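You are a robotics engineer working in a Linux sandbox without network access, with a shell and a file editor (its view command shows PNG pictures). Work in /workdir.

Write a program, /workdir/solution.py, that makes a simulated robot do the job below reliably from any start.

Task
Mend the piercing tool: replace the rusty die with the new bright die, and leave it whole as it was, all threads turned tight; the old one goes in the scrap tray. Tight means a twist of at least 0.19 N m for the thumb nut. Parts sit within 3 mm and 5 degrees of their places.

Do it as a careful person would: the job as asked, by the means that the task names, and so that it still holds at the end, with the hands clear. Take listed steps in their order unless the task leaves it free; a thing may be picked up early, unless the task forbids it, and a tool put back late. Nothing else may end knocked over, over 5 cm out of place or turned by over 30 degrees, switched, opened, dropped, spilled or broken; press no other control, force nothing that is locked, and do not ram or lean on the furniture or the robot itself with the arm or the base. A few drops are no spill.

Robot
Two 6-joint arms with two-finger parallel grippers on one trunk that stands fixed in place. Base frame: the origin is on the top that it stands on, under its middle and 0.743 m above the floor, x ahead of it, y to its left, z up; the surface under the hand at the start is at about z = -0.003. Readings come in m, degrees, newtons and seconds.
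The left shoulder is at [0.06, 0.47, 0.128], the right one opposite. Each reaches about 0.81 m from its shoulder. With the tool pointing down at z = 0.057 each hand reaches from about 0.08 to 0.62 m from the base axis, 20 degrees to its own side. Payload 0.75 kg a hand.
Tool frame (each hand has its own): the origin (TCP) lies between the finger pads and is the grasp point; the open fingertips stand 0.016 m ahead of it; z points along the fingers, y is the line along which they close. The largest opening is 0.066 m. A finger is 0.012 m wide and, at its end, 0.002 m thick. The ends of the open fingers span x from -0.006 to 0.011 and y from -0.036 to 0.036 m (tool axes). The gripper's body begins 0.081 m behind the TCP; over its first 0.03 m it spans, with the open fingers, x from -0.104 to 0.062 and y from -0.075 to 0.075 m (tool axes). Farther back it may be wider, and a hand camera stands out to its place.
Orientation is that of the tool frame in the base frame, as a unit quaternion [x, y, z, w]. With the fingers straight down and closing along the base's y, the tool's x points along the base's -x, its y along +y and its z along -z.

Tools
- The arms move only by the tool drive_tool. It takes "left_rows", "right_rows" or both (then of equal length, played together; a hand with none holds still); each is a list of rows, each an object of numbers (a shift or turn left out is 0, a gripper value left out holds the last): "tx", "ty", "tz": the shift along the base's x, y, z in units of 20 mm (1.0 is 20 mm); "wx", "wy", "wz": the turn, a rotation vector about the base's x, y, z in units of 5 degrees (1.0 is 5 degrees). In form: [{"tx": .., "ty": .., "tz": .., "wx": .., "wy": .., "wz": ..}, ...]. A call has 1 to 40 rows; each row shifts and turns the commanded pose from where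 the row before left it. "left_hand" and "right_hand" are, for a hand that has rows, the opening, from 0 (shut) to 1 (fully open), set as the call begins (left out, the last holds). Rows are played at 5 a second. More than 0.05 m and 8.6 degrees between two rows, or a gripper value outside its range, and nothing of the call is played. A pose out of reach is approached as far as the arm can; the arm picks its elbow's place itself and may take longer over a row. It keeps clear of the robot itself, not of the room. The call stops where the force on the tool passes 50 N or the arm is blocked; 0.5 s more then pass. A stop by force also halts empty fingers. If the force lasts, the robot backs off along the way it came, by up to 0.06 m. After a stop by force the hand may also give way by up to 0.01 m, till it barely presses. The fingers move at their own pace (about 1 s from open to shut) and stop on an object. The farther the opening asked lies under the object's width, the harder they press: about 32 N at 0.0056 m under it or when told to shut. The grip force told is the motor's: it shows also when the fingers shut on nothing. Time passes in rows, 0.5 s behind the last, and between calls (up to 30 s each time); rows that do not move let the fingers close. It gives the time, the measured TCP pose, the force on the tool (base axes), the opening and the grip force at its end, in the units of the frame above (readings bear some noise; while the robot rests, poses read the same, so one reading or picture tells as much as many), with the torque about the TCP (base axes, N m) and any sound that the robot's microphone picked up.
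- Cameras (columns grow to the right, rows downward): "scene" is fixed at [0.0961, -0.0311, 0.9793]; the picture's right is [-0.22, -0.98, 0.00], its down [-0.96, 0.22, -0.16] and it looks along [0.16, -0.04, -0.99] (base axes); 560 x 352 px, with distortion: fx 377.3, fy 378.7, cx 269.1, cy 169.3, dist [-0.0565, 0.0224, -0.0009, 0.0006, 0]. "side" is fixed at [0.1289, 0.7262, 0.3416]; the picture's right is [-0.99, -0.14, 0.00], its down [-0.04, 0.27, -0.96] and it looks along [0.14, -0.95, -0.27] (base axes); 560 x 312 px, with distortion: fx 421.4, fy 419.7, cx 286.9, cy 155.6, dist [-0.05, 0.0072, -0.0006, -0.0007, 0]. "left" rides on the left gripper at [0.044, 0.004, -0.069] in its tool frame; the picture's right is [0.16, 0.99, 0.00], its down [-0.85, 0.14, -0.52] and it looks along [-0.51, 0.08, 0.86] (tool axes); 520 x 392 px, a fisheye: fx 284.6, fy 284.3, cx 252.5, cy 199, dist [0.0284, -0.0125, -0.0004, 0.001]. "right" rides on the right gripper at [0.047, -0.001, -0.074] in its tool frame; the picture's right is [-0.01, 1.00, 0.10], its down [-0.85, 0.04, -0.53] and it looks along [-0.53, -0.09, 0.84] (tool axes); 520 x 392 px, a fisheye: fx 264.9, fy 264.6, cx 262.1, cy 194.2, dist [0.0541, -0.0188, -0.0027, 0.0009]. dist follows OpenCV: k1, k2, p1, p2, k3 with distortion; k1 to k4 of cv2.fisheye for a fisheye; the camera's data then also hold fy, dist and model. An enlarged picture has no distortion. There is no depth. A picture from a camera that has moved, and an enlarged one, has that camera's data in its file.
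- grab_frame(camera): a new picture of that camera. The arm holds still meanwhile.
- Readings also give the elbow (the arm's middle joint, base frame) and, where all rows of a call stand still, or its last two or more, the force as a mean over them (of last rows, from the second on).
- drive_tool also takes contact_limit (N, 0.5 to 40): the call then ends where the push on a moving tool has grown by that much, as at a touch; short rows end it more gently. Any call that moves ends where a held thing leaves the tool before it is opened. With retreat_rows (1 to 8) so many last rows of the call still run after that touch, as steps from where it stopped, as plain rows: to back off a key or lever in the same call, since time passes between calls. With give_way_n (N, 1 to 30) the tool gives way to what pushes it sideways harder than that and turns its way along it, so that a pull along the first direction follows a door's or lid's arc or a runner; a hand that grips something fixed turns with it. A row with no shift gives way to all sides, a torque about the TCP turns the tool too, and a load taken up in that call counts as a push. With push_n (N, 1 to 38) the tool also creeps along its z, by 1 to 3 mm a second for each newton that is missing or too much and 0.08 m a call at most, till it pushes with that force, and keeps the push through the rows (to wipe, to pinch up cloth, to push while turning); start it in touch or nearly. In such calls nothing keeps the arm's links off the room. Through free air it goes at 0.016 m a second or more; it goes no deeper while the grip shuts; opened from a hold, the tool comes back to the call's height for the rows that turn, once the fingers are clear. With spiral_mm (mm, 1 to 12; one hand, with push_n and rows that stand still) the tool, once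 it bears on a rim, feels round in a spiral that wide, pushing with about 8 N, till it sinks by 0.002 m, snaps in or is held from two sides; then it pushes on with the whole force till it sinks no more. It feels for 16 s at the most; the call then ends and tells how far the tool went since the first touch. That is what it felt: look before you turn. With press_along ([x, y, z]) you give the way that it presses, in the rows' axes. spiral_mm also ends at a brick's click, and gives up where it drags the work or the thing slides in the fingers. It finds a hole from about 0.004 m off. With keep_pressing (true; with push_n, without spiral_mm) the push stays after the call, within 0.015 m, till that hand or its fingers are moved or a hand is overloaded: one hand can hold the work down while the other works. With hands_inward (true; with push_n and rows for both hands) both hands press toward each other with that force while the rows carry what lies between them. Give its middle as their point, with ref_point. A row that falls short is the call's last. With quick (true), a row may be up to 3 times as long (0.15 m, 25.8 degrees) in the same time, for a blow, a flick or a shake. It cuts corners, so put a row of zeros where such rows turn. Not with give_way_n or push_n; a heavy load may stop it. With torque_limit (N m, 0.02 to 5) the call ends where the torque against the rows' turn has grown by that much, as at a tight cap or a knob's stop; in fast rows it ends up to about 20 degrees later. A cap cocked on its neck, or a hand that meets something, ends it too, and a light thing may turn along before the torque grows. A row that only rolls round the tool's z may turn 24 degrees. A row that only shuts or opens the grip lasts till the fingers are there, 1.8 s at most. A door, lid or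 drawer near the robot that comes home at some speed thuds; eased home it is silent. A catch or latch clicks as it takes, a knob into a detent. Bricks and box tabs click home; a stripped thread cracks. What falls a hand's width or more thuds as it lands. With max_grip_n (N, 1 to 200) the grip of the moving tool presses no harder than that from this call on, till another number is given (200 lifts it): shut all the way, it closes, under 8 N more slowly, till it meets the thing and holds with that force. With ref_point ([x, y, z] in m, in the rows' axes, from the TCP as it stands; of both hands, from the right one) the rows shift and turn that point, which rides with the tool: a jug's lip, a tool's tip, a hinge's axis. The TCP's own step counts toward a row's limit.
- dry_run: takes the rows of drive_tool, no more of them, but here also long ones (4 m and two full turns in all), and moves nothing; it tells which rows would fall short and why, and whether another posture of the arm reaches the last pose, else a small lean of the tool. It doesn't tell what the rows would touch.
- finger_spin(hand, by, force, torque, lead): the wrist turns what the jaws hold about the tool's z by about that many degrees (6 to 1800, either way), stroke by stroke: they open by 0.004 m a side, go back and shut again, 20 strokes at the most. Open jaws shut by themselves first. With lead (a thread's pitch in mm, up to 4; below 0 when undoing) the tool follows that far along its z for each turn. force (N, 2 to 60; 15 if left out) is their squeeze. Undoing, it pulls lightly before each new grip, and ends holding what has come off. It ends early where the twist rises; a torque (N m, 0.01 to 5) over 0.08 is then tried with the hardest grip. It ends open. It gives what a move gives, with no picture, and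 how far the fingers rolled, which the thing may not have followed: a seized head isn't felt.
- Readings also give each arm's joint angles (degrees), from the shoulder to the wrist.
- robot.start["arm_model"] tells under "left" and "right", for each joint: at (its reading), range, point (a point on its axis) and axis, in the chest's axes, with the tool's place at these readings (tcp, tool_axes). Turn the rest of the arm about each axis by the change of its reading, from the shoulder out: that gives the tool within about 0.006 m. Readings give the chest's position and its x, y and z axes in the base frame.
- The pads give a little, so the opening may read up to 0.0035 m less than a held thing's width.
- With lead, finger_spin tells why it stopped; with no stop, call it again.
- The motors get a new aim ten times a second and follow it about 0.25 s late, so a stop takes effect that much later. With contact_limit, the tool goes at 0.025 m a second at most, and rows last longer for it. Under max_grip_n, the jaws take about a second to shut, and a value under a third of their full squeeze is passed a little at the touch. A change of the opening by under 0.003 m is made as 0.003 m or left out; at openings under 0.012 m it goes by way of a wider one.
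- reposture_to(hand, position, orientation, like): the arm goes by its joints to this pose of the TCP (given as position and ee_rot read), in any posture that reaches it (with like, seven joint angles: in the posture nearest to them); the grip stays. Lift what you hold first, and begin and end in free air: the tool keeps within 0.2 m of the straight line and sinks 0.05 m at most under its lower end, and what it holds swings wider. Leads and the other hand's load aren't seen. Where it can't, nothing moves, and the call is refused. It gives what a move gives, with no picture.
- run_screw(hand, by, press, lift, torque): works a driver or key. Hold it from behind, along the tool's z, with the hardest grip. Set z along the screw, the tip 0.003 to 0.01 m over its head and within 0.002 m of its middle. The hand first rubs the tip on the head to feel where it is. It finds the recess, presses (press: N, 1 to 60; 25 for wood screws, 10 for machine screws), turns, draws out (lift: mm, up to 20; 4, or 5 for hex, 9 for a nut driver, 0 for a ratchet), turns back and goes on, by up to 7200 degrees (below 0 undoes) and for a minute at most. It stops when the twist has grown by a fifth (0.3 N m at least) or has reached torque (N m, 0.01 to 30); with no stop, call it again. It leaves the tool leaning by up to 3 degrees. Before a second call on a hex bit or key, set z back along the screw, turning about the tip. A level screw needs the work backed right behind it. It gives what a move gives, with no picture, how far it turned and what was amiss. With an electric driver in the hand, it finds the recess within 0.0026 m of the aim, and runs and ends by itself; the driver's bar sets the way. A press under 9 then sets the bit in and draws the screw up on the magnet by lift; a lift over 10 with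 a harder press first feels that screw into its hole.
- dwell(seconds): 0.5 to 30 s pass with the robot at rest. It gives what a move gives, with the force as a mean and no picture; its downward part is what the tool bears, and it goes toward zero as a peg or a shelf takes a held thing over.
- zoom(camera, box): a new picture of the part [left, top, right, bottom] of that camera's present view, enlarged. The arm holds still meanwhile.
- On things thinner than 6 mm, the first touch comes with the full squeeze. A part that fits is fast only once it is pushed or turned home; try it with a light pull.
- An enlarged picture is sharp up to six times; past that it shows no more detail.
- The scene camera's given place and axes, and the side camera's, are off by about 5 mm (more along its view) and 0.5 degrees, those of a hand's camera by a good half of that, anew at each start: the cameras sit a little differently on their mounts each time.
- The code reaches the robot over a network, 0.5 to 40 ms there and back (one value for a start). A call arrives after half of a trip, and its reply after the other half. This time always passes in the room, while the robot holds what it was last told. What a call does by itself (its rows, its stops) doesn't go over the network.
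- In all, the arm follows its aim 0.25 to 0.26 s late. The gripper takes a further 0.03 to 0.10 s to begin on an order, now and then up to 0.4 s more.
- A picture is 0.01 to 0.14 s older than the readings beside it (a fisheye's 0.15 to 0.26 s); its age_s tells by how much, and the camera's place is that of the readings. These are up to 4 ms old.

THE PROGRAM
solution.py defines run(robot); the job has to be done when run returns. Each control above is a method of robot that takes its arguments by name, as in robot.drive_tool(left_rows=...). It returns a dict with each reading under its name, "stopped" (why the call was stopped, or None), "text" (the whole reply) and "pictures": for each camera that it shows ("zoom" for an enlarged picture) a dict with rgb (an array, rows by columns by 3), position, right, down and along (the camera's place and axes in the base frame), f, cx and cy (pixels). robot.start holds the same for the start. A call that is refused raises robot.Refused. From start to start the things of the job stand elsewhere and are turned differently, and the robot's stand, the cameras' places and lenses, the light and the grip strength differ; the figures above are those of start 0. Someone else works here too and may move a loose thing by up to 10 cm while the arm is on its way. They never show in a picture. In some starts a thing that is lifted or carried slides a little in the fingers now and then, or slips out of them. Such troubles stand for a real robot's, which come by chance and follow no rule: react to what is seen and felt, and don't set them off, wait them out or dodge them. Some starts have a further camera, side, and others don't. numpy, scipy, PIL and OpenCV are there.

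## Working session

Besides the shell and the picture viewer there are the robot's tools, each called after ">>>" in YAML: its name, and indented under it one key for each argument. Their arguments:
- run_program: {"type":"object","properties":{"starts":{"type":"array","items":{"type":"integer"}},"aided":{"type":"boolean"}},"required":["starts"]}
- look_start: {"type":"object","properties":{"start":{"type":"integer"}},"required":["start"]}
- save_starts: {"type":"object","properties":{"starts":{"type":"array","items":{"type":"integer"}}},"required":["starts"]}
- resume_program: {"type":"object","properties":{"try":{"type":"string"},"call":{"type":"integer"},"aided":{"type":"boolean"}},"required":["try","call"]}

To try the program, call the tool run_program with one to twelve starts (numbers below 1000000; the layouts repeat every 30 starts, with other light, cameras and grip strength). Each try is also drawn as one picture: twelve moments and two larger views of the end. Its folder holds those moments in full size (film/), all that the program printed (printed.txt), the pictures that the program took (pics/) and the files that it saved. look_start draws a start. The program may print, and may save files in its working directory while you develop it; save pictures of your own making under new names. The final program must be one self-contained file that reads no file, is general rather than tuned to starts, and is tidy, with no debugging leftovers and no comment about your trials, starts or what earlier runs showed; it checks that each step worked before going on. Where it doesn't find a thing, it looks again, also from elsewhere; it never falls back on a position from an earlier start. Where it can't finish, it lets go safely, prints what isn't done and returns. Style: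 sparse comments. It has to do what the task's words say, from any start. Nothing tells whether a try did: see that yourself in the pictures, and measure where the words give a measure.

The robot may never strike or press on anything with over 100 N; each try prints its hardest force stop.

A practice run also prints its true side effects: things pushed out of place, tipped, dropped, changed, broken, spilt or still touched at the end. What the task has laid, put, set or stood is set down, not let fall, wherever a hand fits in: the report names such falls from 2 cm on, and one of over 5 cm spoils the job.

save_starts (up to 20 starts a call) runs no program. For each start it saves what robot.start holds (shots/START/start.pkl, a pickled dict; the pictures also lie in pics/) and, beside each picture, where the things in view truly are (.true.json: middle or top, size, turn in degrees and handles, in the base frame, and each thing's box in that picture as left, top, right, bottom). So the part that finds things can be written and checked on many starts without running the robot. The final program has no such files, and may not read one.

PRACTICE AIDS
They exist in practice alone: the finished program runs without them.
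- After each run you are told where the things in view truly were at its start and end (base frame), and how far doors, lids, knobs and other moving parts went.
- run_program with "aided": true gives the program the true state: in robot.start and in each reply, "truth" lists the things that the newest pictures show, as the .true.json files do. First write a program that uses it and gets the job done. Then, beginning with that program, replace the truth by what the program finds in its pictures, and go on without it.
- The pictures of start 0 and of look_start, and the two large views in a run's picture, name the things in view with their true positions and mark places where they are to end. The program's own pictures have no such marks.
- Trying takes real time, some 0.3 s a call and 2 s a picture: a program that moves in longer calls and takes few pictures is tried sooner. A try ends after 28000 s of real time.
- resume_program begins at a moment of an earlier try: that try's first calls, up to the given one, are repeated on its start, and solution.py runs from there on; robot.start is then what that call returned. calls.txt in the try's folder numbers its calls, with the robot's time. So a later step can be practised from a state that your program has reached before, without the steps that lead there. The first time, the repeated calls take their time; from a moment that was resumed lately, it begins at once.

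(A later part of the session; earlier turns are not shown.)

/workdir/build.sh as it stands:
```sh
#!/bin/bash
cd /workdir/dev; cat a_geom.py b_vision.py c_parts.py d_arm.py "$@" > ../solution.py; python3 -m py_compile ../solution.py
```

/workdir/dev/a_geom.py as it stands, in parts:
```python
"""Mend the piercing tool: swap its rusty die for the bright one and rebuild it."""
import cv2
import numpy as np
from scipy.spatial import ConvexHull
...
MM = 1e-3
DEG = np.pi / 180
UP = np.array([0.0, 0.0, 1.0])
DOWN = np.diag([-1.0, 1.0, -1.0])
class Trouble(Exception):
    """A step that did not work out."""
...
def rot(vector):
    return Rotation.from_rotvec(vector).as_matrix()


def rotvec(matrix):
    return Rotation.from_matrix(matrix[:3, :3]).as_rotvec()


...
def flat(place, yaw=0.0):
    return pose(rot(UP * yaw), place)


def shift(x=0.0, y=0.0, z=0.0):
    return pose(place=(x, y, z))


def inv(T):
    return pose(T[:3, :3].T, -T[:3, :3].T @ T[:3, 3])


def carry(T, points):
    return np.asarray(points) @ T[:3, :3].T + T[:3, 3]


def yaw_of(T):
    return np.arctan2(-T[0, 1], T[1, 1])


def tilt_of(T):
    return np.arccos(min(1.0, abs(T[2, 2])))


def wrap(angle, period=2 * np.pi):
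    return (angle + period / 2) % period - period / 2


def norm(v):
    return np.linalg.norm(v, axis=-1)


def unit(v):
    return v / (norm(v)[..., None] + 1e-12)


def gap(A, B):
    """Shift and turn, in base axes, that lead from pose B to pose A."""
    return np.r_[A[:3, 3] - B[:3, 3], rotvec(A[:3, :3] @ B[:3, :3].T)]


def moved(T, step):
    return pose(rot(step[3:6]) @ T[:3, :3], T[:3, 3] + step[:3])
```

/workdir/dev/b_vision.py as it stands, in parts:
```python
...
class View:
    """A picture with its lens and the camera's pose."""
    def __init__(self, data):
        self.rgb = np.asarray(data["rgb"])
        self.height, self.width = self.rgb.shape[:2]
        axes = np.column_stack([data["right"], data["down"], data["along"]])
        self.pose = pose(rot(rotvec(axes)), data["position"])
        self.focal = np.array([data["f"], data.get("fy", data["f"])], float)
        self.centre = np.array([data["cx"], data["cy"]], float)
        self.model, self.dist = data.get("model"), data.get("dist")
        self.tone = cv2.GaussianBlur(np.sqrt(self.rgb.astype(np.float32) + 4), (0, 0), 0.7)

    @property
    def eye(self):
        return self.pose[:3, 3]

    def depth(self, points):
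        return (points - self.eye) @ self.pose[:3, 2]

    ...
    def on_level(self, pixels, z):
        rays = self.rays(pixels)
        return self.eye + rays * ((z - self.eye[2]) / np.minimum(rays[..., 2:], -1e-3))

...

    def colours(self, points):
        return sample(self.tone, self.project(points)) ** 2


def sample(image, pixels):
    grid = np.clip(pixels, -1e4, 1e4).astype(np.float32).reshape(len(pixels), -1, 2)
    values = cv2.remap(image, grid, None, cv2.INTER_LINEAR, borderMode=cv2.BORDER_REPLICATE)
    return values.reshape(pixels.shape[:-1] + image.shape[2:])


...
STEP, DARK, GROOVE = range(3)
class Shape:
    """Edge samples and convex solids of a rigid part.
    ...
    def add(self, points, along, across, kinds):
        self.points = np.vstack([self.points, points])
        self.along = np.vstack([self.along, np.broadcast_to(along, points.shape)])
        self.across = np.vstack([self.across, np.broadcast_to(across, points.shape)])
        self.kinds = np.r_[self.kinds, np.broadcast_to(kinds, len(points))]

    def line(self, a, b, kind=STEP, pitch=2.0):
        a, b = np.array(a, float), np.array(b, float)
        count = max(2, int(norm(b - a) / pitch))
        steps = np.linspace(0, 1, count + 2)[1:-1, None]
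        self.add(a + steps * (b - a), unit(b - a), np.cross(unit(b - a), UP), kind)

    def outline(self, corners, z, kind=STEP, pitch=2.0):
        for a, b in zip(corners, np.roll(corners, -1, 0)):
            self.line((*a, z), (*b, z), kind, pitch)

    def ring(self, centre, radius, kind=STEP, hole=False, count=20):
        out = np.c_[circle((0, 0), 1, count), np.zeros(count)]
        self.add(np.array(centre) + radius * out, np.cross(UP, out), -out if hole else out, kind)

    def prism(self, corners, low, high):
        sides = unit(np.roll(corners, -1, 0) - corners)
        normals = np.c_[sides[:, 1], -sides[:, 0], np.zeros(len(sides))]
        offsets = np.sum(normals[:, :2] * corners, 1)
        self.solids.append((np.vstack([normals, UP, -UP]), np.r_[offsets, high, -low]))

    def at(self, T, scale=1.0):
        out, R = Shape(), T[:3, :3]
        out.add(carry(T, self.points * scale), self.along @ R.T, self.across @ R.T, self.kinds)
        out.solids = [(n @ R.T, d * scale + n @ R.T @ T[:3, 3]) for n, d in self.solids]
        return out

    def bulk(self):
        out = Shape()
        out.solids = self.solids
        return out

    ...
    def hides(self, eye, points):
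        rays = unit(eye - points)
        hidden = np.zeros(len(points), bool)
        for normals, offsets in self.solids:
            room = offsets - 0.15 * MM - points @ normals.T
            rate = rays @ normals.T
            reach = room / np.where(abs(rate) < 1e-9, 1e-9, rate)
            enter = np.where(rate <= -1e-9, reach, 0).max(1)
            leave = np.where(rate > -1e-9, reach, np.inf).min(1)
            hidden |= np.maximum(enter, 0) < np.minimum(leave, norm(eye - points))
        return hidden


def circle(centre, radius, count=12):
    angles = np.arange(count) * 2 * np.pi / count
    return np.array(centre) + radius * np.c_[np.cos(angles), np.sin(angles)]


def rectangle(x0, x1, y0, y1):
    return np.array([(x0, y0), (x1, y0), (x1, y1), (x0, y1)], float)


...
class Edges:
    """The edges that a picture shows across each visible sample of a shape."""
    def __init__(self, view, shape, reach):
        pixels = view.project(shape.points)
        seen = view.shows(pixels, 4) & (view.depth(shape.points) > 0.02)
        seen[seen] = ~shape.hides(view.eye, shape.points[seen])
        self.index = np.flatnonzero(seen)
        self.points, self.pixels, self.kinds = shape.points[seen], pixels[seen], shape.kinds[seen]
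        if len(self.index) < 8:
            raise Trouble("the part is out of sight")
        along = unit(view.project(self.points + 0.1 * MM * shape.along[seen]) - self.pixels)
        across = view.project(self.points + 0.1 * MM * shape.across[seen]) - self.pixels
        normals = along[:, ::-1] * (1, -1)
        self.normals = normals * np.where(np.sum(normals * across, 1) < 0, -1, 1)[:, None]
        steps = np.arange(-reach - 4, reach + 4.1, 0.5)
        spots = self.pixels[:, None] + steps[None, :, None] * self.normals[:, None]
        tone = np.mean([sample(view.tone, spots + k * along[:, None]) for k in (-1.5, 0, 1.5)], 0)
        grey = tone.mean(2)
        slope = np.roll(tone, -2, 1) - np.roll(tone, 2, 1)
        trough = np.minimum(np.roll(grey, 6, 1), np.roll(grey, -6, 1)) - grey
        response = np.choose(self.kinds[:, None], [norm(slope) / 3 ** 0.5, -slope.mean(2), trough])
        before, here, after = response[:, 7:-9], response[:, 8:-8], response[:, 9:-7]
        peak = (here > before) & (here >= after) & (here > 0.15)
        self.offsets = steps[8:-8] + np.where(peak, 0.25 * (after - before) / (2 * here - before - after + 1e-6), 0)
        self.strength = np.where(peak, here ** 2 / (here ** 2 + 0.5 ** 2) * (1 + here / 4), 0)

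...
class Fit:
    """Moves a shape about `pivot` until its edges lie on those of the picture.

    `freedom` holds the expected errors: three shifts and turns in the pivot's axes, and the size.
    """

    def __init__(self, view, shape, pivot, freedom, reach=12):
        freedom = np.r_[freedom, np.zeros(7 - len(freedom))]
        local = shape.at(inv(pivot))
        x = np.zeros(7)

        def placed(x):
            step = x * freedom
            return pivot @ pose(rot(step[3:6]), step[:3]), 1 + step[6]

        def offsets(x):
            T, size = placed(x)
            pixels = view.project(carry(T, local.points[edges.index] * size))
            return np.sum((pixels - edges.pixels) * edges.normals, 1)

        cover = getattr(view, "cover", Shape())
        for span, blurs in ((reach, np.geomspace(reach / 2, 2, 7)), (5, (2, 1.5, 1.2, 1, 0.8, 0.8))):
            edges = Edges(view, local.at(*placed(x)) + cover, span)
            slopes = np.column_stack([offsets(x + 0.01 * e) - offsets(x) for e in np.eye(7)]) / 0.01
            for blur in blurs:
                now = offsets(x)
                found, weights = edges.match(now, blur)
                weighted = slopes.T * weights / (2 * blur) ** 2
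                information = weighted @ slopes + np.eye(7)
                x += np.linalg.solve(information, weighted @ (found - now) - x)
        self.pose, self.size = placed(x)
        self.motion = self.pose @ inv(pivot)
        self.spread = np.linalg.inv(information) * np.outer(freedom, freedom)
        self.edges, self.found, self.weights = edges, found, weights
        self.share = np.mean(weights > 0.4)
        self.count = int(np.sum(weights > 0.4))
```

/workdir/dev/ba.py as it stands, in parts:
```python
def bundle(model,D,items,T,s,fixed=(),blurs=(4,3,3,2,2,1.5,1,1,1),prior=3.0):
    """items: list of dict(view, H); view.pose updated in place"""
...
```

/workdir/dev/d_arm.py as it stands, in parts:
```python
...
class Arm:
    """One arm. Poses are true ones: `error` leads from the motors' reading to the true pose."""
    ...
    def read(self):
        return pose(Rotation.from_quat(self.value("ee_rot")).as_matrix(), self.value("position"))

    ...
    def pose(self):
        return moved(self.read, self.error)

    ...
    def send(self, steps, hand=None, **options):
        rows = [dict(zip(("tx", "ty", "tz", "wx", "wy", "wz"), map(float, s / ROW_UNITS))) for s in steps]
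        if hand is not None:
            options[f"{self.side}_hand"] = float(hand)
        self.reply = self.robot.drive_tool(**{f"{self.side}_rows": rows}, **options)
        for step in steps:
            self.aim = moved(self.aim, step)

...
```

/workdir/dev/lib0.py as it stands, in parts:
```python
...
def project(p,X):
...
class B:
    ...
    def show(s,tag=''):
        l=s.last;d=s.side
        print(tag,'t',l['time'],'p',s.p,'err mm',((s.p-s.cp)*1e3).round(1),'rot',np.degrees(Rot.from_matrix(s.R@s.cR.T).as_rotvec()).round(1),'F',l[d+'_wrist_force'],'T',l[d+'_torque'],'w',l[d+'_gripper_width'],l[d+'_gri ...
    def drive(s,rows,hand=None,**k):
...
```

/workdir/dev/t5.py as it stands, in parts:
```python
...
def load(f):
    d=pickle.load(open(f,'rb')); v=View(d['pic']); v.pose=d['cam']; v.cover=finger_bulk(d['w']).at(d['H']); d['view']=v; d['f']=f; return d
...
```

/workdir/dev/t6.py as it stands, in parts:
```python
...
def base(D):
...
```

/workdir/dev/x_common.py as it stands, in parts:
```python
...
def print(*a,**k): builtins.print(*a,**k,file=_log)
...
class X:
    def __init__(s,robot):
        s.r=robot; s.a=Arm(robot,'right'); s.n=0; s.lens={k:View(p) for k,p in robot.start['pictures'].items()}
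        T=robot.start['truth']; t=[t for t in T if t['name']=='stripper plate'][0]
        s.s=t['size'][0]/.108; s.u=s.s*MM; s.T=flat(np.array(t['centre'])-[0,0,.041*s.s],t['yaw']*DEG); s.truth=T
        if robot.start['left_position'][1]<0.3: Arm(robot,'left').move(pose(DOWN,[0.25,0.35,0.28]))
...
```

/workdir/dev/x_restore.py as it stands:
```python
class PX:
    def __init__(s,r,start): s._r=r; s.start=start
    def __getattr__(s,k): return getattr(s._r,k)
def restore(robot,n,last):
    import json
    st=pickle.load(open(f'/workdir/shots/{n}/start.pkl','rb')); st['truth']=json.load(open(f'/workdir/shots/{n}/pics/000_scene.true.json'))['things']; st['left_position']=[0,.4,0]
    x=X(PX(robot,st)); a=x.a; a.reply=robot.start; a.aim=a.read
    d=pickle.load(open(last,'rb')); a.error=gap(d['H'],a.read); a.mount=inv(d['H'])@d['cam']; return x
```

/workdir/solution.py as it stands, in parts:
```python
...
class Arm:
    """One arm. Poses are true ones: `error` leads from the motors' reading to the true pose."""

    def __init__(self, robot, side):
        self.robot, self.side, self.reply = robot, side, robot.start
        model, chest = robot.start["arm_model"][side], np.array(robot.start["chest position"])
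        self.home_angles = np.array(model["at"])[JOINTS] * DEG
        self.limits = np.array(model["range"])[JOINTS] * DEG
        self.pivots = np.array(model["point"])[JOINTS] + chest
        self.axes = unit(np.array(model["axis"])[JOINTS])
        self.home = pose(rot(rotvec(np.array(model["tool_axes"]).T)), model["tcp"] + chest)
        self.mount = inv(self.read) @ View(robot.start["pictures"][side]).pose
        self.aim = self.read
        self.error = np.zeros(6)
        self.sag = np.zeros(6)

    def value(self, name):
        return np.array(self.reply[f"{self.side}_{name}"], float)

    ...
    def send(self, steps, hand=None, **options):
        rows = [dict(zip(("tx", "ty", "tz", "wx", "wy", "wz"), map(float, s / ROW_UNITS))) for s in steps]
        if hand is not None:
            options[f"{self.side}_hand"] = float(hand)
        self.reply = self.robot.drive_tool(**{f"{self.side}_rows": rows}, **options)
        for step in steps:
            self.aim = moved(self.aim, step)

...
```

View /tmp/m.png

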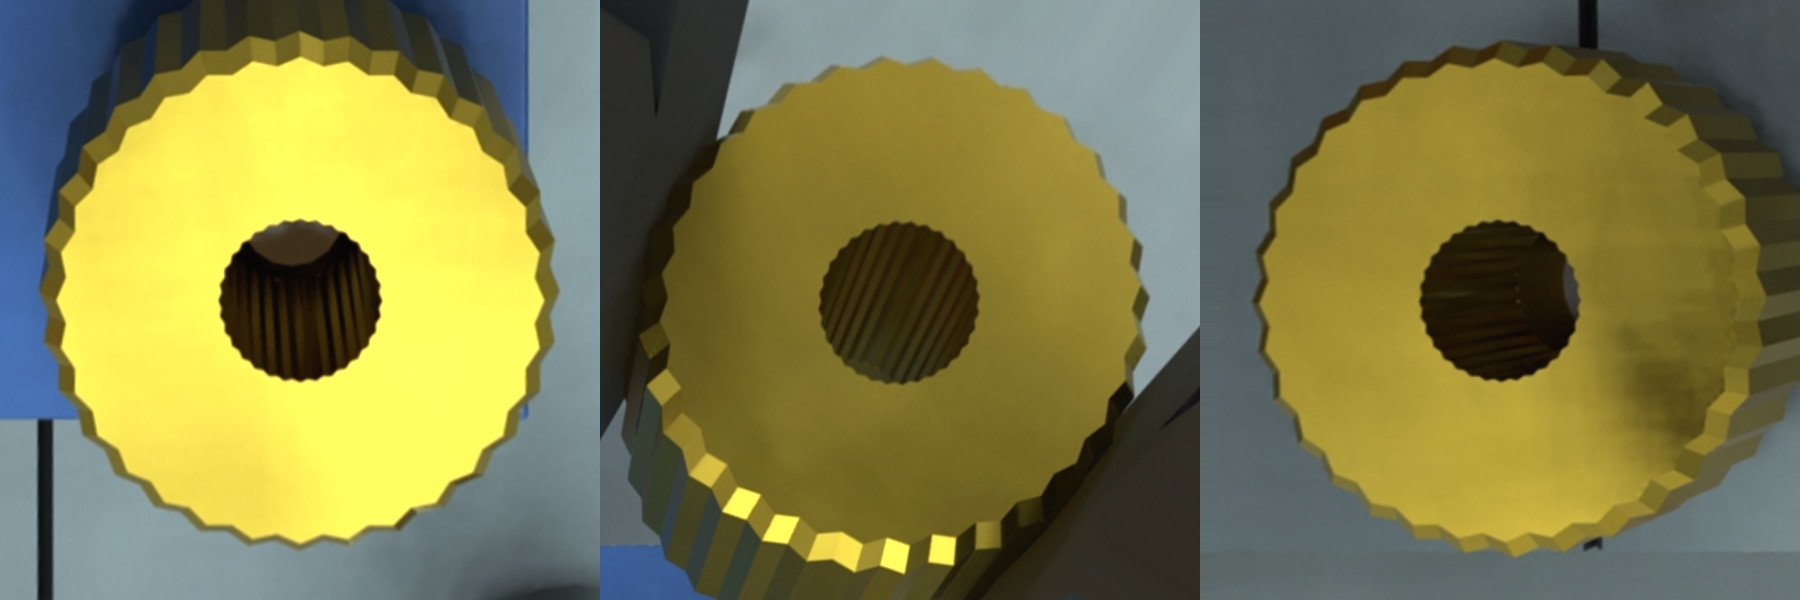

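```bash
cd /workdir && cat > dev/t8.py <<'EOF'
exec(open('/workdir/dev/t5.py').read().split('def model')[0])
fs=sorted(glob.glob('/workdir/runs/009_start4/*_nut.N')+glob.glob('/workdir/runs/011_start4/*_nut.N'))
def nut(D,n=30):
    sh=Shape(); star=circle((0,0),1,2*n)*np.tile([1,D['q']],n)[:,None]
    sh.outline(star*D['r'],15.79); sh.outline(star*13,D['h1']); sh.outline(star*13,D['h0']); sh.ring((0,0,15.79),D['hr'],DARK,hole=True,count=41)
    for p in star*13: sh.line((*p,7),(*p,14))
    sh.prism(circle((0,0),12.6,24),D['h0'],D['h1']); return sh
D=dict(q=.965,r=12.25,h1=15,h0=5.7,hr=3.9)
its=[]
for i,f in enumerate(fs):
    d=load(f[:-1]+'pkl'); N=pickle.load(open(f,'rb')); u=d['s']*MM
    for n in ((28,30,32) if i<2 else ())+(30,):
        F=max((Fit(d['view'],nut(D,n).at(N@flat((0,0,0),k*DEG),u),N@flat((0,0,.0158*d['s']),k*DEG),(.001,.001,.002,.03,.03,.05),10) for k in (0,3,6,9)),key=lambda F:F.count)
        if i<2: print(n,F.share)
    N=F.pose@shift(z=-.0158*d['s']); d['cam0']=d['view'].pose; d['H0']=d['H']; C=inv(N); d['view'].pose=C@d['view'].pose; d['view'].cover=d['view'].cover.at(C); d['H']=C@d['H']; its.append(d)
D=bundle(nut,D,its,np.eye(4),d['s'],fixed=(),blurs=(4,4,3,3,2,2,1.5,1,1,1)); print(D)
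for d in its:
    N=d['cam0']@inv(d['view'].pose); print(d['f'][-22:],'%.2f %.2f'%(d['share'],d['rms']),carry(inv(d['T']),N[:3,3])/u,N[:2,2]/DEG,(inv(d['H0'])@N)[:3,3]/MM,(inv(d['H0'])@N)[:2,2]/DEG)
EOF
python3 dev/t8.py
```

```text
28 0.5197044334975369
30 0.5162790697674419
32 0.7308533916849015
30 0.5162790697674419
28 0.49834983498349833
30 0.46153846153846156
32 0.5644699140401146
30 0.46153846153846156
{'q': np.float64(0.9668997842766921), 'r': np.float64(12.103379470935304), 'h1': np.float64(14.610802880771585), 'h0': np.float64(5.124193017643235), 'hr': np.float64(4.008748138074266)}
009_start4/004_nut.pkl 0.63 1.01 [39.89 -0.23 47.03] [ 0.72 -0.17] [ 1.12  0.77 50.61] [-0.85  0.  ]
009_start4/005_nut.pkl 0.71 0.91 [39.98 -2.21 46.44] [2.36 0.31] [-1.54 -0.41 21.49] [0.98 0.03]
009_start4/006_nut.pkl 0.71 0.93 [40.11 -2.08 47.28] [2.24 0.49] [-0.75 -0.36 21.17] [ 0.6  -0.26]
009_start4/007_nut.pkl 0.70 0.90 [40.02 -1.84 48.55] [2.14 0.15] [-2.08 -0.39 22.42] [1.55 0.03]
009_start4/008_nut.pkl 0.69 0.88 [40.06 -1.86 49.33] [2.13 0.29] [-2.17 -0.33 23.7 ] [ 1.31 -0.38]
009_start4/009_nut.pkl 0.71 0.90 [40.   -1.98 50.56] [2.05 0.31] [-1.12 -0.34 21.97] [ 1.45 -0.24]
009_start4/010_nut.pkl 0.73 0.86 [40.2  -1.83 51.18] [2.14 0.43] [-1.37 -0.32 22.62] [ 1.48 -0.34]
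009_start4/011_nut.pkl 0.74 0.88 [41.34 -2.79 57.28] [2.29 0.72] [-1.68 -0.23 22.16] [ 0.71 -0.18]
009_start4/015_nut.pkl 0.76 0.88 [40.55 -3.17 76.66] [3.09 0.54] [-1.71 -0.31 22.19] [ 0.76 -0.04]
009_start4/017_nut.pkl 0.70 0.88 [34.3  -1.04 79.79] [ 2.36 -2.6 ] [-1.76 -0.38 22.33] [0.7  0.09]
009_start4/020_nut.pkl 0.73 0.88 [36.42  4.14 79.25] [-0.24 -2.25] [-1.76 -0.34 22.33] [0.73 0.06]
009_start4/023_nut.pkl 0.76 0.83 [41.15  1.92 80.58] [0.33 0.13] [-1.73 -0.36 22.29] [0.75 0.06]
011_start4/003_nut.pkl 0.75 0.87 [40.48 -2.68 72.44] [0.73 0.28] [-1.74 -0.33 22.3 ] [ 0.81 -0.05]
011_start4/004_nut.pkl 0.75 0.86 [41.49 -3.2  54.4 ] [0.43 0.42] [-1.56 -0.32 22.41] [ 0.45 -0.2 ]
011_start4/006_nut.pkl 0.75 0.87 [40.61 -1.84 51.67] [2.11 0.72] [-1.77 -0.35 22.31] [2.23 0.15]
011_start4/008_nut.pkl 0.74 0.85 [41.73 -0.6  50.61] [0.63 2.31] [-1.86 -0.42 21.52] [3.53 0.43]
011_start4/010_nut.pkl 0.73 0.82 [41.7  -0.63 49.92] [0.69 2.23] [-1.85 -0.47 23.15] [3.69 0.47]
011_start4/012_nut.pkl 0.69 0.85 [41.77 -0.7  48.75] [0.82 2.28] [-1.97 -0.41 21.81] [2.85 0.19]
011_start4/014_nut.pkl 0.70 0.85 [41.54 -0.59 47.89] [0.63 2.14] [-1.51 -0.44 24.01] [3.84 0.34]
011_start4/016_nut.pkl 0.69 0.84 [41.49 -0.81 46.73] [0.83 2.05] [-2.23 -0.42 24.95] [3.2  0.29]
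011_start4/018_nut.pkl 0.71 0.86 [41.45 -0.52 45.89] [0.74 2.1 ] [-0.85 -0.45 22.07] [2.99 0.33]
011_start4/020_nut.pkl 0.67 0.90 [41.11  1.05 45.12] [-1.46  1.75] [-3.41 -0.65 21.97] [4.28 1.08]
011_start4/021_nut.pkl 0.65 0.89 [41.36  0.93 45.11] [-1.22  1.92] [-3.   -0.46 22.03] [3.73 0.77]
```

```bash
cd /workdir && sed -i 's/def nut(D,n=30)/def nut(D,n=32)/; s/((28,30,32) if i<2 else ())+(30,)/(32,)/; s/for k in (0,3,6,9)/for k in (0,2,4,6,8,10)/; s/fixed=()/fixed=("r",)/; s/star\*13/star*D["R"]/g; s/D=dict(q=.965/D=dict(R=13,q=.965/; s/(.001,.001,.002,.03,.03,.05),10/(.001,.001,.002,.03,.03,.02),14/' dev/t8.py && python3 dev/t8.py
```

```text
32 0.7264770240700219
32 0.5988200589970502
{'R': np.float64(13.18632087146428), 'q': np.float64(0.9645219897577724), 'r': 12.25, 'h1': np.float64(14.77876125119719), 'h0': np.float64(6.363778990649718), 'hr': np.float64(4.0161247716839625)}
009_start4/004_nut.pkl 0.92 0.34 [39.98  0.52 45.77] [0.07 0.02] [ 0.31  0.67 51.95] [-0.18  0.12]
009_start4/005_nut.pkl 0.97 0.35 [39.48 -1.02 47.25] [ 0.02 -0.41] [-0.2  -0.26 20.59] [-1.45 -0.26]
009_start4/006_nut.pkl 0.95 0.37 [39.57 -0.88 48.19] [ 0.01 -0.32] [ 0.61 -0.25 20.17] [-1.76 -0.41]
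009_start4/007_nut.pkl 0.96 0.36 [39.56 -0.69 49.41] [-0.12 -0.43] [-0.78 -0.21 21.49] [-0.75 -0.35]
009_start4/008_nut.pkl 0.96 0.37 [39.55 -0.66 50.26] [-0.14 -0.42] [-0.8  -0.17 22.69] [-1.05 -0.67]
009_start4/009_nut.pkl 0.95 0.37 [39.5  -0.87 51.41] [-0.13 -0.42] [ 0.16 -0.19 21.05] [-0.83 -0.52]
009_start4/010_nut.pkl 0.98 0.34 [39.67 -0.65 52.09] [-0.14 -0.33] [-0.01 -0.16 21.62] [-0.91 -0.64]
009_start4/011_nut.pkl 0.99 0.34 [40.77 -1.65 58.14] [ 0.15 -0.16] [-0.36 -0.13 21.2 ] [-1.6 -0.3]
009_start4/015_nut.pkl 0.96 0.31 [40.01 -2.01 77.5 ] [ 0.9  -0.26] [-0.38 -0.17 21.24] [-1.57 -0.24]
009_start4/017_nut.pkl 0.94 0.38 [35.45 -0.49 80.61] [ 1.57 -0.46] [-0.46 -0.22 21.4 ] [-1.58 -0.14]
009_start4/020_nut.pkl 0.96 0.34 [37.    3.02 80.16] [ 1.92 -1.48] [-0.43 -0.21 21.36] [-1.55 -0.17]
009_start4/023_nut.pkl 0.97 0.30 [40.02  1.41 81.48] [ 1.11 -2.05] [-0.41 -0.22 21.34] [-1.56 -0.16]
011_start4/003_nut.pkl 0.97 0.31 [40.   -1.52 73.34] [-1.52 -0.47] [-0.4  -0.22 21.34] [-1.56 -0.18]
011_start4/004_nut.pkl 0.98 0.34 [40.98 -1.99 55.37] [-1.82 -0.31] [-0.17 -0.19 21.38] [-1.92 -0.36]
011_start4/006_nut.pkl 0.95 0.34 [40.14 -0.71 52.53] [-0.16 -0.02] [-0.46 -0.24 21.4 ] [-0.15  0.01]
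011_start4/008_nut.pkl 0.94 0.34 [40.63 -0.48 51.33] [0.19 0.05] [-0.67 -0.34 20.77] [1.23 0.34]
011_start4/010_nut.pkl 0.94 0.35 [40.68 -0.5  50.58] [0.17 0.06] [-0.75 -0.36 22.47] [1.48 0.24]
011_start4/012_nut.pkl 0.95 0.34 [40.67 -0.49 49.49] [0.12 0.08] [-0.78 -0.25 21.04] [ 0.57 -0.18]
011_start4/014_nut.pkl 0.93 0.38 [40.6  -0.49 48.47] [0.18 0.02] [-0.49 -0.34 23.42] [1.67 0.16]
011_start4/016_nut.pkl 0.93 0.34 [40.48 -0.61 47.41] [ 0.12 -0.07] [-1.13 -0.25 24.24] [ 0.99 -0.11]
011_start4/018_nut.pkl 0.94 0.37 [40.46 -0.36 46.51] [ 0.09 -0.01] [ 0.21 -0.29 21.42] [ 0.82 -0.03]
011_start4/020_nut.pkl 0.97 0.34 [40.52  0.15 45.79] [0.29 0.23] [-2.25 -0.49 21.3 ] [1.99 0.71]
011_start4/021_nut.pkl 0.98 0.35 [40.69  0.1  45.78] [0.39 0.3 ] [-1.84 -0.33 21.35] [1.47 0.5 ]
```

```bash
cd /workdir && cat > dev/e10.py <<'EOF'
np.set_printoptions(precision=2,suppress=True,linewidth=220)
def run(robot):
    a=Arm(robot,'right'); print('start tilt',a.read[:2,2]/DEG,yaw_of(a.read)/DEG,a.angles/DEG)
    def roll(deg):
        n=int(abs(deg)/20)+1; a.send([np.r_[0,0,0,a.aim[:3,2]*deg*DEG/n]]*n); print('  ',a.angles/DEG,a.read[:3,3]/MM,a.read[:2,2]/DEG)
    R0=a.read.copy()
    for name,R in (('read',R0),('down',DOWN),('off',rot([.05,0,0])@DOWN)):
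        print(name); a.aim=pose(R,a.aim[:3,3]); 
        for d in (90,-90,-90,-90,90,90): roll(d)
EOF
./build.sh e10.py
```

```text
(no output)
```

>>> run_program:
  starts: [4]
  aided: true

```text
start 4: the program ran to its end; ended at 27 s after 18 calls; force stops 0; side effects: none; picture: runs/016_start4/film.png
truly, at the start (base frame, m): bright die middle [0.122, -0.12, 0.002], turned 174.0 degrees; stripper plate middle [0.254, -0.173, 0.036], turned -96.0 degrees; thumb nut middle [0.259, -0.13, 0.052], turned 45.0 degrees; thumb nut middle [0.249, -0.215, 0.051], turned -96.0 degrees; rusty die middle [0.254, -0.173, 0.02], turned -96.0 degrees; scrap tray top [0.31, 0.07, -0.004], turned -100.0 degrees; die bench bin middle [0.658, 0.402, 0.02], turned -108.0 degrees; tool leaflet middle [0.574, -0.177, 0.116], turned -98.0 degrees
truly, at the end (base frame, m): bright die middle [0.122, -0.12, 0.002], turned 174.0 degrees; stripper plate middle [0.254, -0.173, 0.036], turned -96.0 degrees; thumb nut middle [0.259, -0.13, 0.052], turned 45.0 degrees; thumb nut middle [0.249, -0.215, 0.051], turned -96.0 degrees; rusty die middle [0.254, -0.173, 0.02], turned -96.0 degrees; scrap tray top [0.31, 0.07, -0.004], turned -100.0 degrees; die bench bin middle [0.658, 0.402, 0.02], turned -108.0 degrees; tool leaflet middle [0.574, -0.177, 0.116], turned -98.0 degrees
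start tilt [-1.15 -0.23] 0.0022916111846274932 [  7.9  -9.3  80.5  -0.1 109.9   7.8]
read
   [  8.2  -9.   80.3  -1.1 111.   97.4] [ 345.5 -432.6  330. ] [-2.18 -1.22]
   [  8.2  -8.9  80.2  -0.1 110.1   8.4] [ 348.7 -428.6  330. ] [-1.38 -0.34]
   [  7.5  -8.9  80.2   1.  111.  -82.1] [ 346.1 -429.2  330.3] [-2.35  0.57]
   [   7.5   -8.4   79.7    0.   111.7 -171.7] [ 346.5 -432.7  330.2] [-2.98 -0.43]
   [  7.4  -8.4  79.7   0.9 111.  -83.2] [ 348.8 -429.4  330. ] [-2.35  0.55]
   [  7.7  -9.   80.5  -0.1 109.7   7.3] [ 349.9 -431.1  329.2] [-1.15 -0.23]
down
   [  7.7  -9.   80.5   0.2 109.6  97.3] [ 350.1 -430.2  329.1] [-1.13 -0.  ]
   [  7.7  -9.   80.5  -0.1 109.8   8.4] [ 349.2 -431.4  329.1] [-1.38 -0.33]
   [  7.7  -9.   80.5  -0.3 109.7 -81.6] [ 349.7 -431.5  329.1] [-1.06 -0.4 ]
   [   7.7   -9.    80.5   -0.2  109.5 -171.4] [ 350.1 -431.2  329.4] [-1.03 -0.22]
   [  7.7  -9.2  80.5  -0.2 109.7 -82.7] [ 349.1 -431.5  329.6] [-0.97 -0.33]
   [  7.7  -9.2  80.5  -0.1 110.    7.3] [ 347.9 -431.1  329.6] [-1.26 -0.35]
off
   [  5.9  -8.   79.6   3.5 112.2  95.9] [ 346.1 -429.   329.4] [-4.07  2.88]
   [  7.6  -8.7  80.    0.  110.1   8.3] [ 350.2 -431.2  329.9] [-1.38 -0.22]
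   [  6.6 -11.   82.5   2.1 106.5 -82.3] [ 349.7 -429.1  329.9] [1.79 2.26]
   [   4.   -10.3   82.1    6.1  108.7 -174.1] [ 345.8 -429.9  329.2] [-1.03  5.72]
   [  6.  -11.2  82.7   2.5 106.2 -83.6] [ 350.1 -431.1  329.7] [2.02 2.68]
   [  7.7  -9.8  81.2  -0.1 109.8   7.2] [ 345.4 -431.9  329.6] [-1.14 -0.23]
```

```bash
cd /workdir/dev && mkdir -p old && cp a_geom.py b_vision.py c_parts.py d_arm.py old/ && mv e?.py e10.py x_common.py x_restore.py t[1-4].py lib0.py old/ && python3 - <<'EOF'
s=open('b_vision.py').read()
s=s.replace('''        self.tone = cv2.GaussianBlur(np.sqrt(self.rgb.astype(np.float32) + 4), (0, 0), 0.7)
''','''        self.tone = cv2.GaussianBlur(np.sqrt(self.rgb.astype(np.float32) + 4), (0, 0), 0.7)
        self.cover = Shape()
        self.maps = {}
''')
s=s.replace('''    def colours(self, points):
        return sample(self.tone, self.project(points)) ** 2
''','''    def edge_maps(self, cell):
        """Edge strength in eight directions, on a coarse grid."""
        if cell not in self.maps:
            dx, dy = (cv2.Sobel(self.tone, -1, *order, scale=0.25) for order in ((1, 0), (0, 1)))
            doubled = ((dx + 1j * dy) ** 2).mean(2)
            strength, angle = abs(doubled) / (abs(doubled) + 0.6 ** 2), np.angle(doubled)
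            maps = []
            for k in range(8):
                layer = (strength * np.maximum(np.cos(angle - k * np.pi / 4), 0) ** 3).astype(np.float32)
                layer = cv2.dilate(layer, np.ones((cell | 1, cell | 1)))[::cell, ::cell]
                maps.append(np.pad(0.5 * (layer + cv2.dilate(layer, np.ones((3, 3)))), 1))
            self.maps[cell] = np.array(maps)
        return self.maps[cell]

    def patches(self, colour, z):
        """Convex outlines, on the level z, of the areas that have this colour."""
        smooth = cv2.GaussianBlur(self.rgb.astype(np.float32), (0, 0), 0.8)
        hue, saturation, value = cv2.split(cv2.cvtColor(smooth, cv2.COLOR_RGB2HSV))
        if colour == "bright":
            window = int(np.clip(0.1 * self.focal[0] / (self.eye[2] - z), 15, 201)) | 1
            ground = cv2.medianBlur(value.astype(np.uint8), window)
            mask = (saturation < 0.35) & (value > 1.22 * ground)
        else:
            middle, spread, least = HUES[colour]
            mask = (abs(wrap(hue - middle, 360)) < spread) & (saturation > least) & (value > 25)
        mask = cv2.morphologyEx(mask.astype(np.uint8), cv2.MORPH_OPEN, np.ones((3, 3)))
        contours = cv2.findContours(mask, cv2.RETR_EXTERNAL, cv2.CHAIN_APPROX_SIMPLE)[0]
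        return [Patch(self.on_level(c[:, 0], z)) for c in contours if cv2.contourArea(c) > 12]


HUES = {"red": (358, 12, 0.45), "rust": (20, 9, 0.38), "brass": (49, 17, 0.28), "blue": (220, 20, 0.45)}


class Patch:
    def __init__(self, points):
        self.outline = cv2.convexHull(points[:, :2].astype(np.float32) / np.float32(MM))[:, 0]
        centre, sides, angle = cv2.minAreaRect(self.outline)
        self.pose = flat(np.r_[centre, 0] * MM + UP * points[0, 2], angle * DEG)
        self.centre, self.sides = self.pose[:3, 3], np.array(sides) * MM

    def inset(self, point):
        return cv2.pointPolygonTest(self.outline, (float(point[0] / MM), float(point[1] / MM)), True) * MM
''')
s=s.replace('''        return hidden

''','''        return hidden

    def room(self, points):
        """Roughly the least distance between the points and the solids."""
        return min(((points @ normals.T - offsets).max(1).min() for normals, offsets in self.solids), default=1.0)

''',1)
s=s.replace('''        cover = getattr(view, "cover", Shape())
''','').replace("local.at(*placed(x)) + cover","local.at(*placed(x)) + view.cover")
s=s.replace('''    """Moves a shape about `pivot` until its edges lie on those of the picture.

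    `freedom` holds the expected errors: three shifts and turns in the pivot's axes, and the size.
    """

    def __init__(self, view, shape, pivot, freedom, reach=12):
        freedom = np.r_[freedom, np.zeros(7 - len(freedom))]
        local = shape.at(inv(pivot))
        x = np.zeros(7)

        def placed(x):
            step = x * freedom
            return pivot @ pose(rot(step[3:6]), step[:3]), 1 + step[6]
''','''    """Moves a shape from a guessed pose until its edges lie on those of the picture.

    `freedom` holds the expected errors: three shifts and turns in the shape's axes, and the size.
    """

    def __init__(self, view, shape, guess, freedom, reach):
        freedom = np.r_[freedom, np.zeros(7 - len(freedom))]
        middle = shape.points.mean(0)
        x = np.zeros(7)

        def placed(x):
            step = x * freedom
            return guess @ pose(rot(step[3:6]), middle + step[:3]) @ shift(*-middle), 1 + step[6]
''').replace("local.points","shape.points").replace("local.at(","shape.at(")
s=s.replace('''        self.motion = self.pose @ inv(pivot)
        self.spread = np.linalg.inv(information) * np.outer(freedom, freedom)
        self.edges, self.found, self.weights = edges, found, weights
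        self.share = np.mean(weights > 0.4)
        self.count = int(np.sum(weights > 0.4))
''','''        self.edges, self.weights = edges, weights
        self.share = np.sum(weights > 0.4) / max(len(weights), 40)


def slide(view, shape, guess, span):
    """Shifts a guess on its level, by `span` at most, to where most of its edges meet edges."""
    edges = Edges(view, shape.at(guess) + view.cover, 0)
    cell = int(np.clip(np.ptp(edges.pixels, axis=0).max() / 60, 2, 7))
    maps = view.edge_maps(cell)
    middle = edges.points.mean(0)
    cells = min(40, int(span * view.focal[0] / view.depth(middle) / cell) + 1)
    steps = np.arange(-cells, cells + 1)
    columns, rows = np.round(edges.pixels / cell).astype(int).T[:, :, None] + 1 + steps
    layers = np.round(np.arctan2(*edges.normals.T[::-1]) * 8 / np.pi).astype(int) % 8
    scores = maps[layers[:, None, None], rows.clip(0, maps.shape[1] - 1)[:, None],
                  columns.clip(0, maps.shape[2] - 1)[:, :, None]].mean(0)
    best = steps[list(np.unravel_index(scores.argmax(), scores.shape))] * cell
    place = view.on_level(view.project(middle) + best, middle[2])
    return scores.max(), shift(*place - middle) @ guess, 3 * cell


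def match(view, shape, guesses, freedom, span):
    """The best fit of a shape near any of the guessed poses, or None if it is out of sight."""
    slid, fits = [], []
    for guess in guesses:
        with suppress(Trouble):
            slid.append(slide(view, shape, guess, span))
    for _, guess, reach in sorted(slid, key=lambda s: -s[0])[:8]:
        with suppress(Trouble):
            fits.append(Fit(view, shape, guess, freedom, reach))
            if len(fits) >= 4 and max(fit.share for fit in fits) > 0.9:
                break
    return max(fits, key=lambda fit: fit.share + fit.weights.mean(), default=None)
''')
open('b_vision.py','w').write(s)
s=open('a_geom.py').read().replace('import cv2\n','from contextlib import suppress\nfrom itertools import combinations, product\n\nimport cv2\n')
s=s.replace('''def inv(T):''','''def spin(angle):
    return pose(rot(UP * angle))


def lean(angle):
    return pose(rot((0, angle, 0)))


def inv(T):''')
open('a_geom.py','w').write(s)
EOF
cat > c_parts.py <<'EOF'


# ---------------------------------------------------------------- the tool and the hand

# Proportions in mm for a plate 108 mm long; the true size is measured.
# The tool's frame has its origin on the bench under the die, x along the plate, y toward the pillars.
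DECK, POCKET_FLOOR, PLATE_SEAT, NUT_SEAT, STUD_TOP, PILLAR_TOP = 22.4, 16.9, 35.45, 46.6, 53.1, 61.4
STUDS = (-40.0, 40.0)
PITCH = 1.25


def base_shape():
    shape = Shape()
    deck = rectangle(-79.15, 79.15, -41.9, 65.15)
    shape.outline(deck, DECK, pitch=4)
    shape.prism(deck, 0, DECK)
    shape.outline(rectangle(-24.6, 24.6, -18.1, 18.1), DECK)
    for side in (-1, 1):
        shape.line((side * 24.1, -42, DECK), (side * 24.1, -18, DECK), GROOVE, 1.2)
        shape.line((side * 24.1, 18, DECK), (side * 24.1, 65.1, DECK), GROOVE, 1.5)
        pillar, bolt = (side * 61.4, 50.2), (side * 93, 9.3)
        shape.ring((*pillar, PILLAR_TOP), 6.1, DARK)
        shape.ring((*pillar, 28), 10.25)
        shape.prism(circle(pillar, 7.7), DECK, 60)
        shape.prism(circle(pillar, 10.2), DECK, 28)
        lug = rectangle(*sorted((side * 70, side * 103.8)), -6.9, 25.5)
        shape.outline(lug, 6.5, pitch=3)
        shape.prism(lug, 0, 6.5)
        shape.ring((*bolt, 7.9), 8.2, DARK)
        shape.prism(circle(bolt, 6.5), 6.5, 13)
    for x in STUDS:
        shape.ring((x, 0, STUD_TOP), 2.77, DARK)
        shape.prism(circle((x, 0), 9.3), DECK, PLATE_SEAT)
        shape.prism(circle((x, 0), 3.7), PLATE_SEAT, STUD_TOP - 1)
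    return shape


def plate_shape():
    shape, height = Shape(), NUT_SEAT - PLATE_SEAT
    outline = rectangle(-54, 54, -14.85, 14.85)
    shape.outline(outline, height)
    shape.outline(outline, 0)
    shape.prism(outline, 0, height)
    for x in STUDS:
        shape.ring((np.sign(x) * 8.38, 0, height), 2.5, DARK, hole=True, count=16)
        shape.ring((x, 0, height), 4.3, hole=True)
    return shape


def nut_shape():
    shape = Shape()
    knurl = circle((0, 0), 1, 64) * np.tile((1, 0.965), 32)[:, None]
    for radius, z in ((12.1, 15.79), (13.02, 14.8), (13.02, 6.5)):
        shape.outline(knurl * radius, z)
    for corner in knurl * 13.02:
        shape.line((*corner, 7), (*corner, 14), pitch=3)
    shape.ring((0, 0, 15.79), 3.97, DARK, hole=True, count=61)
    shape.ring((0, 0, 0), 8.3)
    shape.prism(circle((0, 0), 12.55, 24), 6.5, 14.8)
    shape.prism(circle((0, 0), 8.3), 0, 6.5)
    return shape


def die_shape():
    shape = Shape()
    outline = np.array([(-14.4, -16.7), (23.2, -16.7), (23.2, 16.7), (-23.2, 16.7), (-23.2, -7.9)])
    shape.outline(outline - 0.2 * np.sign(outline), 18.4)
    shape.outline(outline, 0, pitch=6)
    shape.prism(outline, 0, 18.2)
    for x in (-8.38, 8.38):
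        shape.ring((x, 0, 18.4), 2.25, DARK, hole=True, count=16)
    return shape


TIP = 16 * MM
BODY = np.array([(x, y, -81) for x, y in ((-104, -30), (-104, 30), (62, -30), (62, 30), (0, -90), (0, 90))]) * MM


def finger_edges(opening):
    shape = Shape()
    for side in (-1, 1):
        for a, b in (((-1.6, 0, 16), (8.4, 0, 16)), ((-1.6, 0, 16), (-6.5, 0, -14)),
                     ((8.3, 2.95, 15), (14.2, 15.4, -14))):
            a, b, inside = (np.array([a, b, (4, 0, -5)]) * MM + (0, opening / 2, 0)) * (1, side, 1)
            shape.add(np.linspace(a, b, 20)[1:-1], unit(b - a), unit(inside - (a + b) / 2), DARK)
    return shape


def finger_points(opening):
    """Points along the four long edges of each finger."""
    tip = [(x, y, 16.5) for x in (-3, 9.5) for y in (-0.5, 3.5)]
    root = [(x, y, -50) for x in (-15, 25) for y in (-0.5, 36)]
    finger = np.linspace(tip, root, 14).reshape(-1, 3) * MM + (0, opening / 2, 0)
    return np.array([finger, finger * (1, -1, 1)])


def finger_bulk(opening):
    shape = Shape()
    for finger in finger_points(opening):
        planes = ConvexHull(finger).equations
        shape.solids.append((planes[:, :3], -planes[:, 3]))
    return shape


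class Part:
    """A loose part: where it is (None while that is unknown) and where it belongs."""

    def __init__(self, name, shape, colour, period, grip_height, seat, lead_in):
        self.name, self.shape, self.colour, self.period = name, shape, colour, period
        self.grip_height, self.seat, self.lead_in = grip_height, seat, lead_in
        self.size = np.ptp(shape.points, axis=0)
        self.round = period < 90 * DEG
        self.pose = seat
        self.spots = []

    def turned(self, T, turn):
        half = self.size[2] / 2
        return T @ shift(z=half) @ turn @ shift(z=-half)

    def all_ways(self, T):
        count = int(self.period / ((2 if self.round else 6) * DEG))
        return [T @ spin(self.period * k / count) for k in range(count)]

    def sits(self, height=1.5 * MM):
        if self.pose is None:
            return False
        miss = inv(self.seat) @ self.pose
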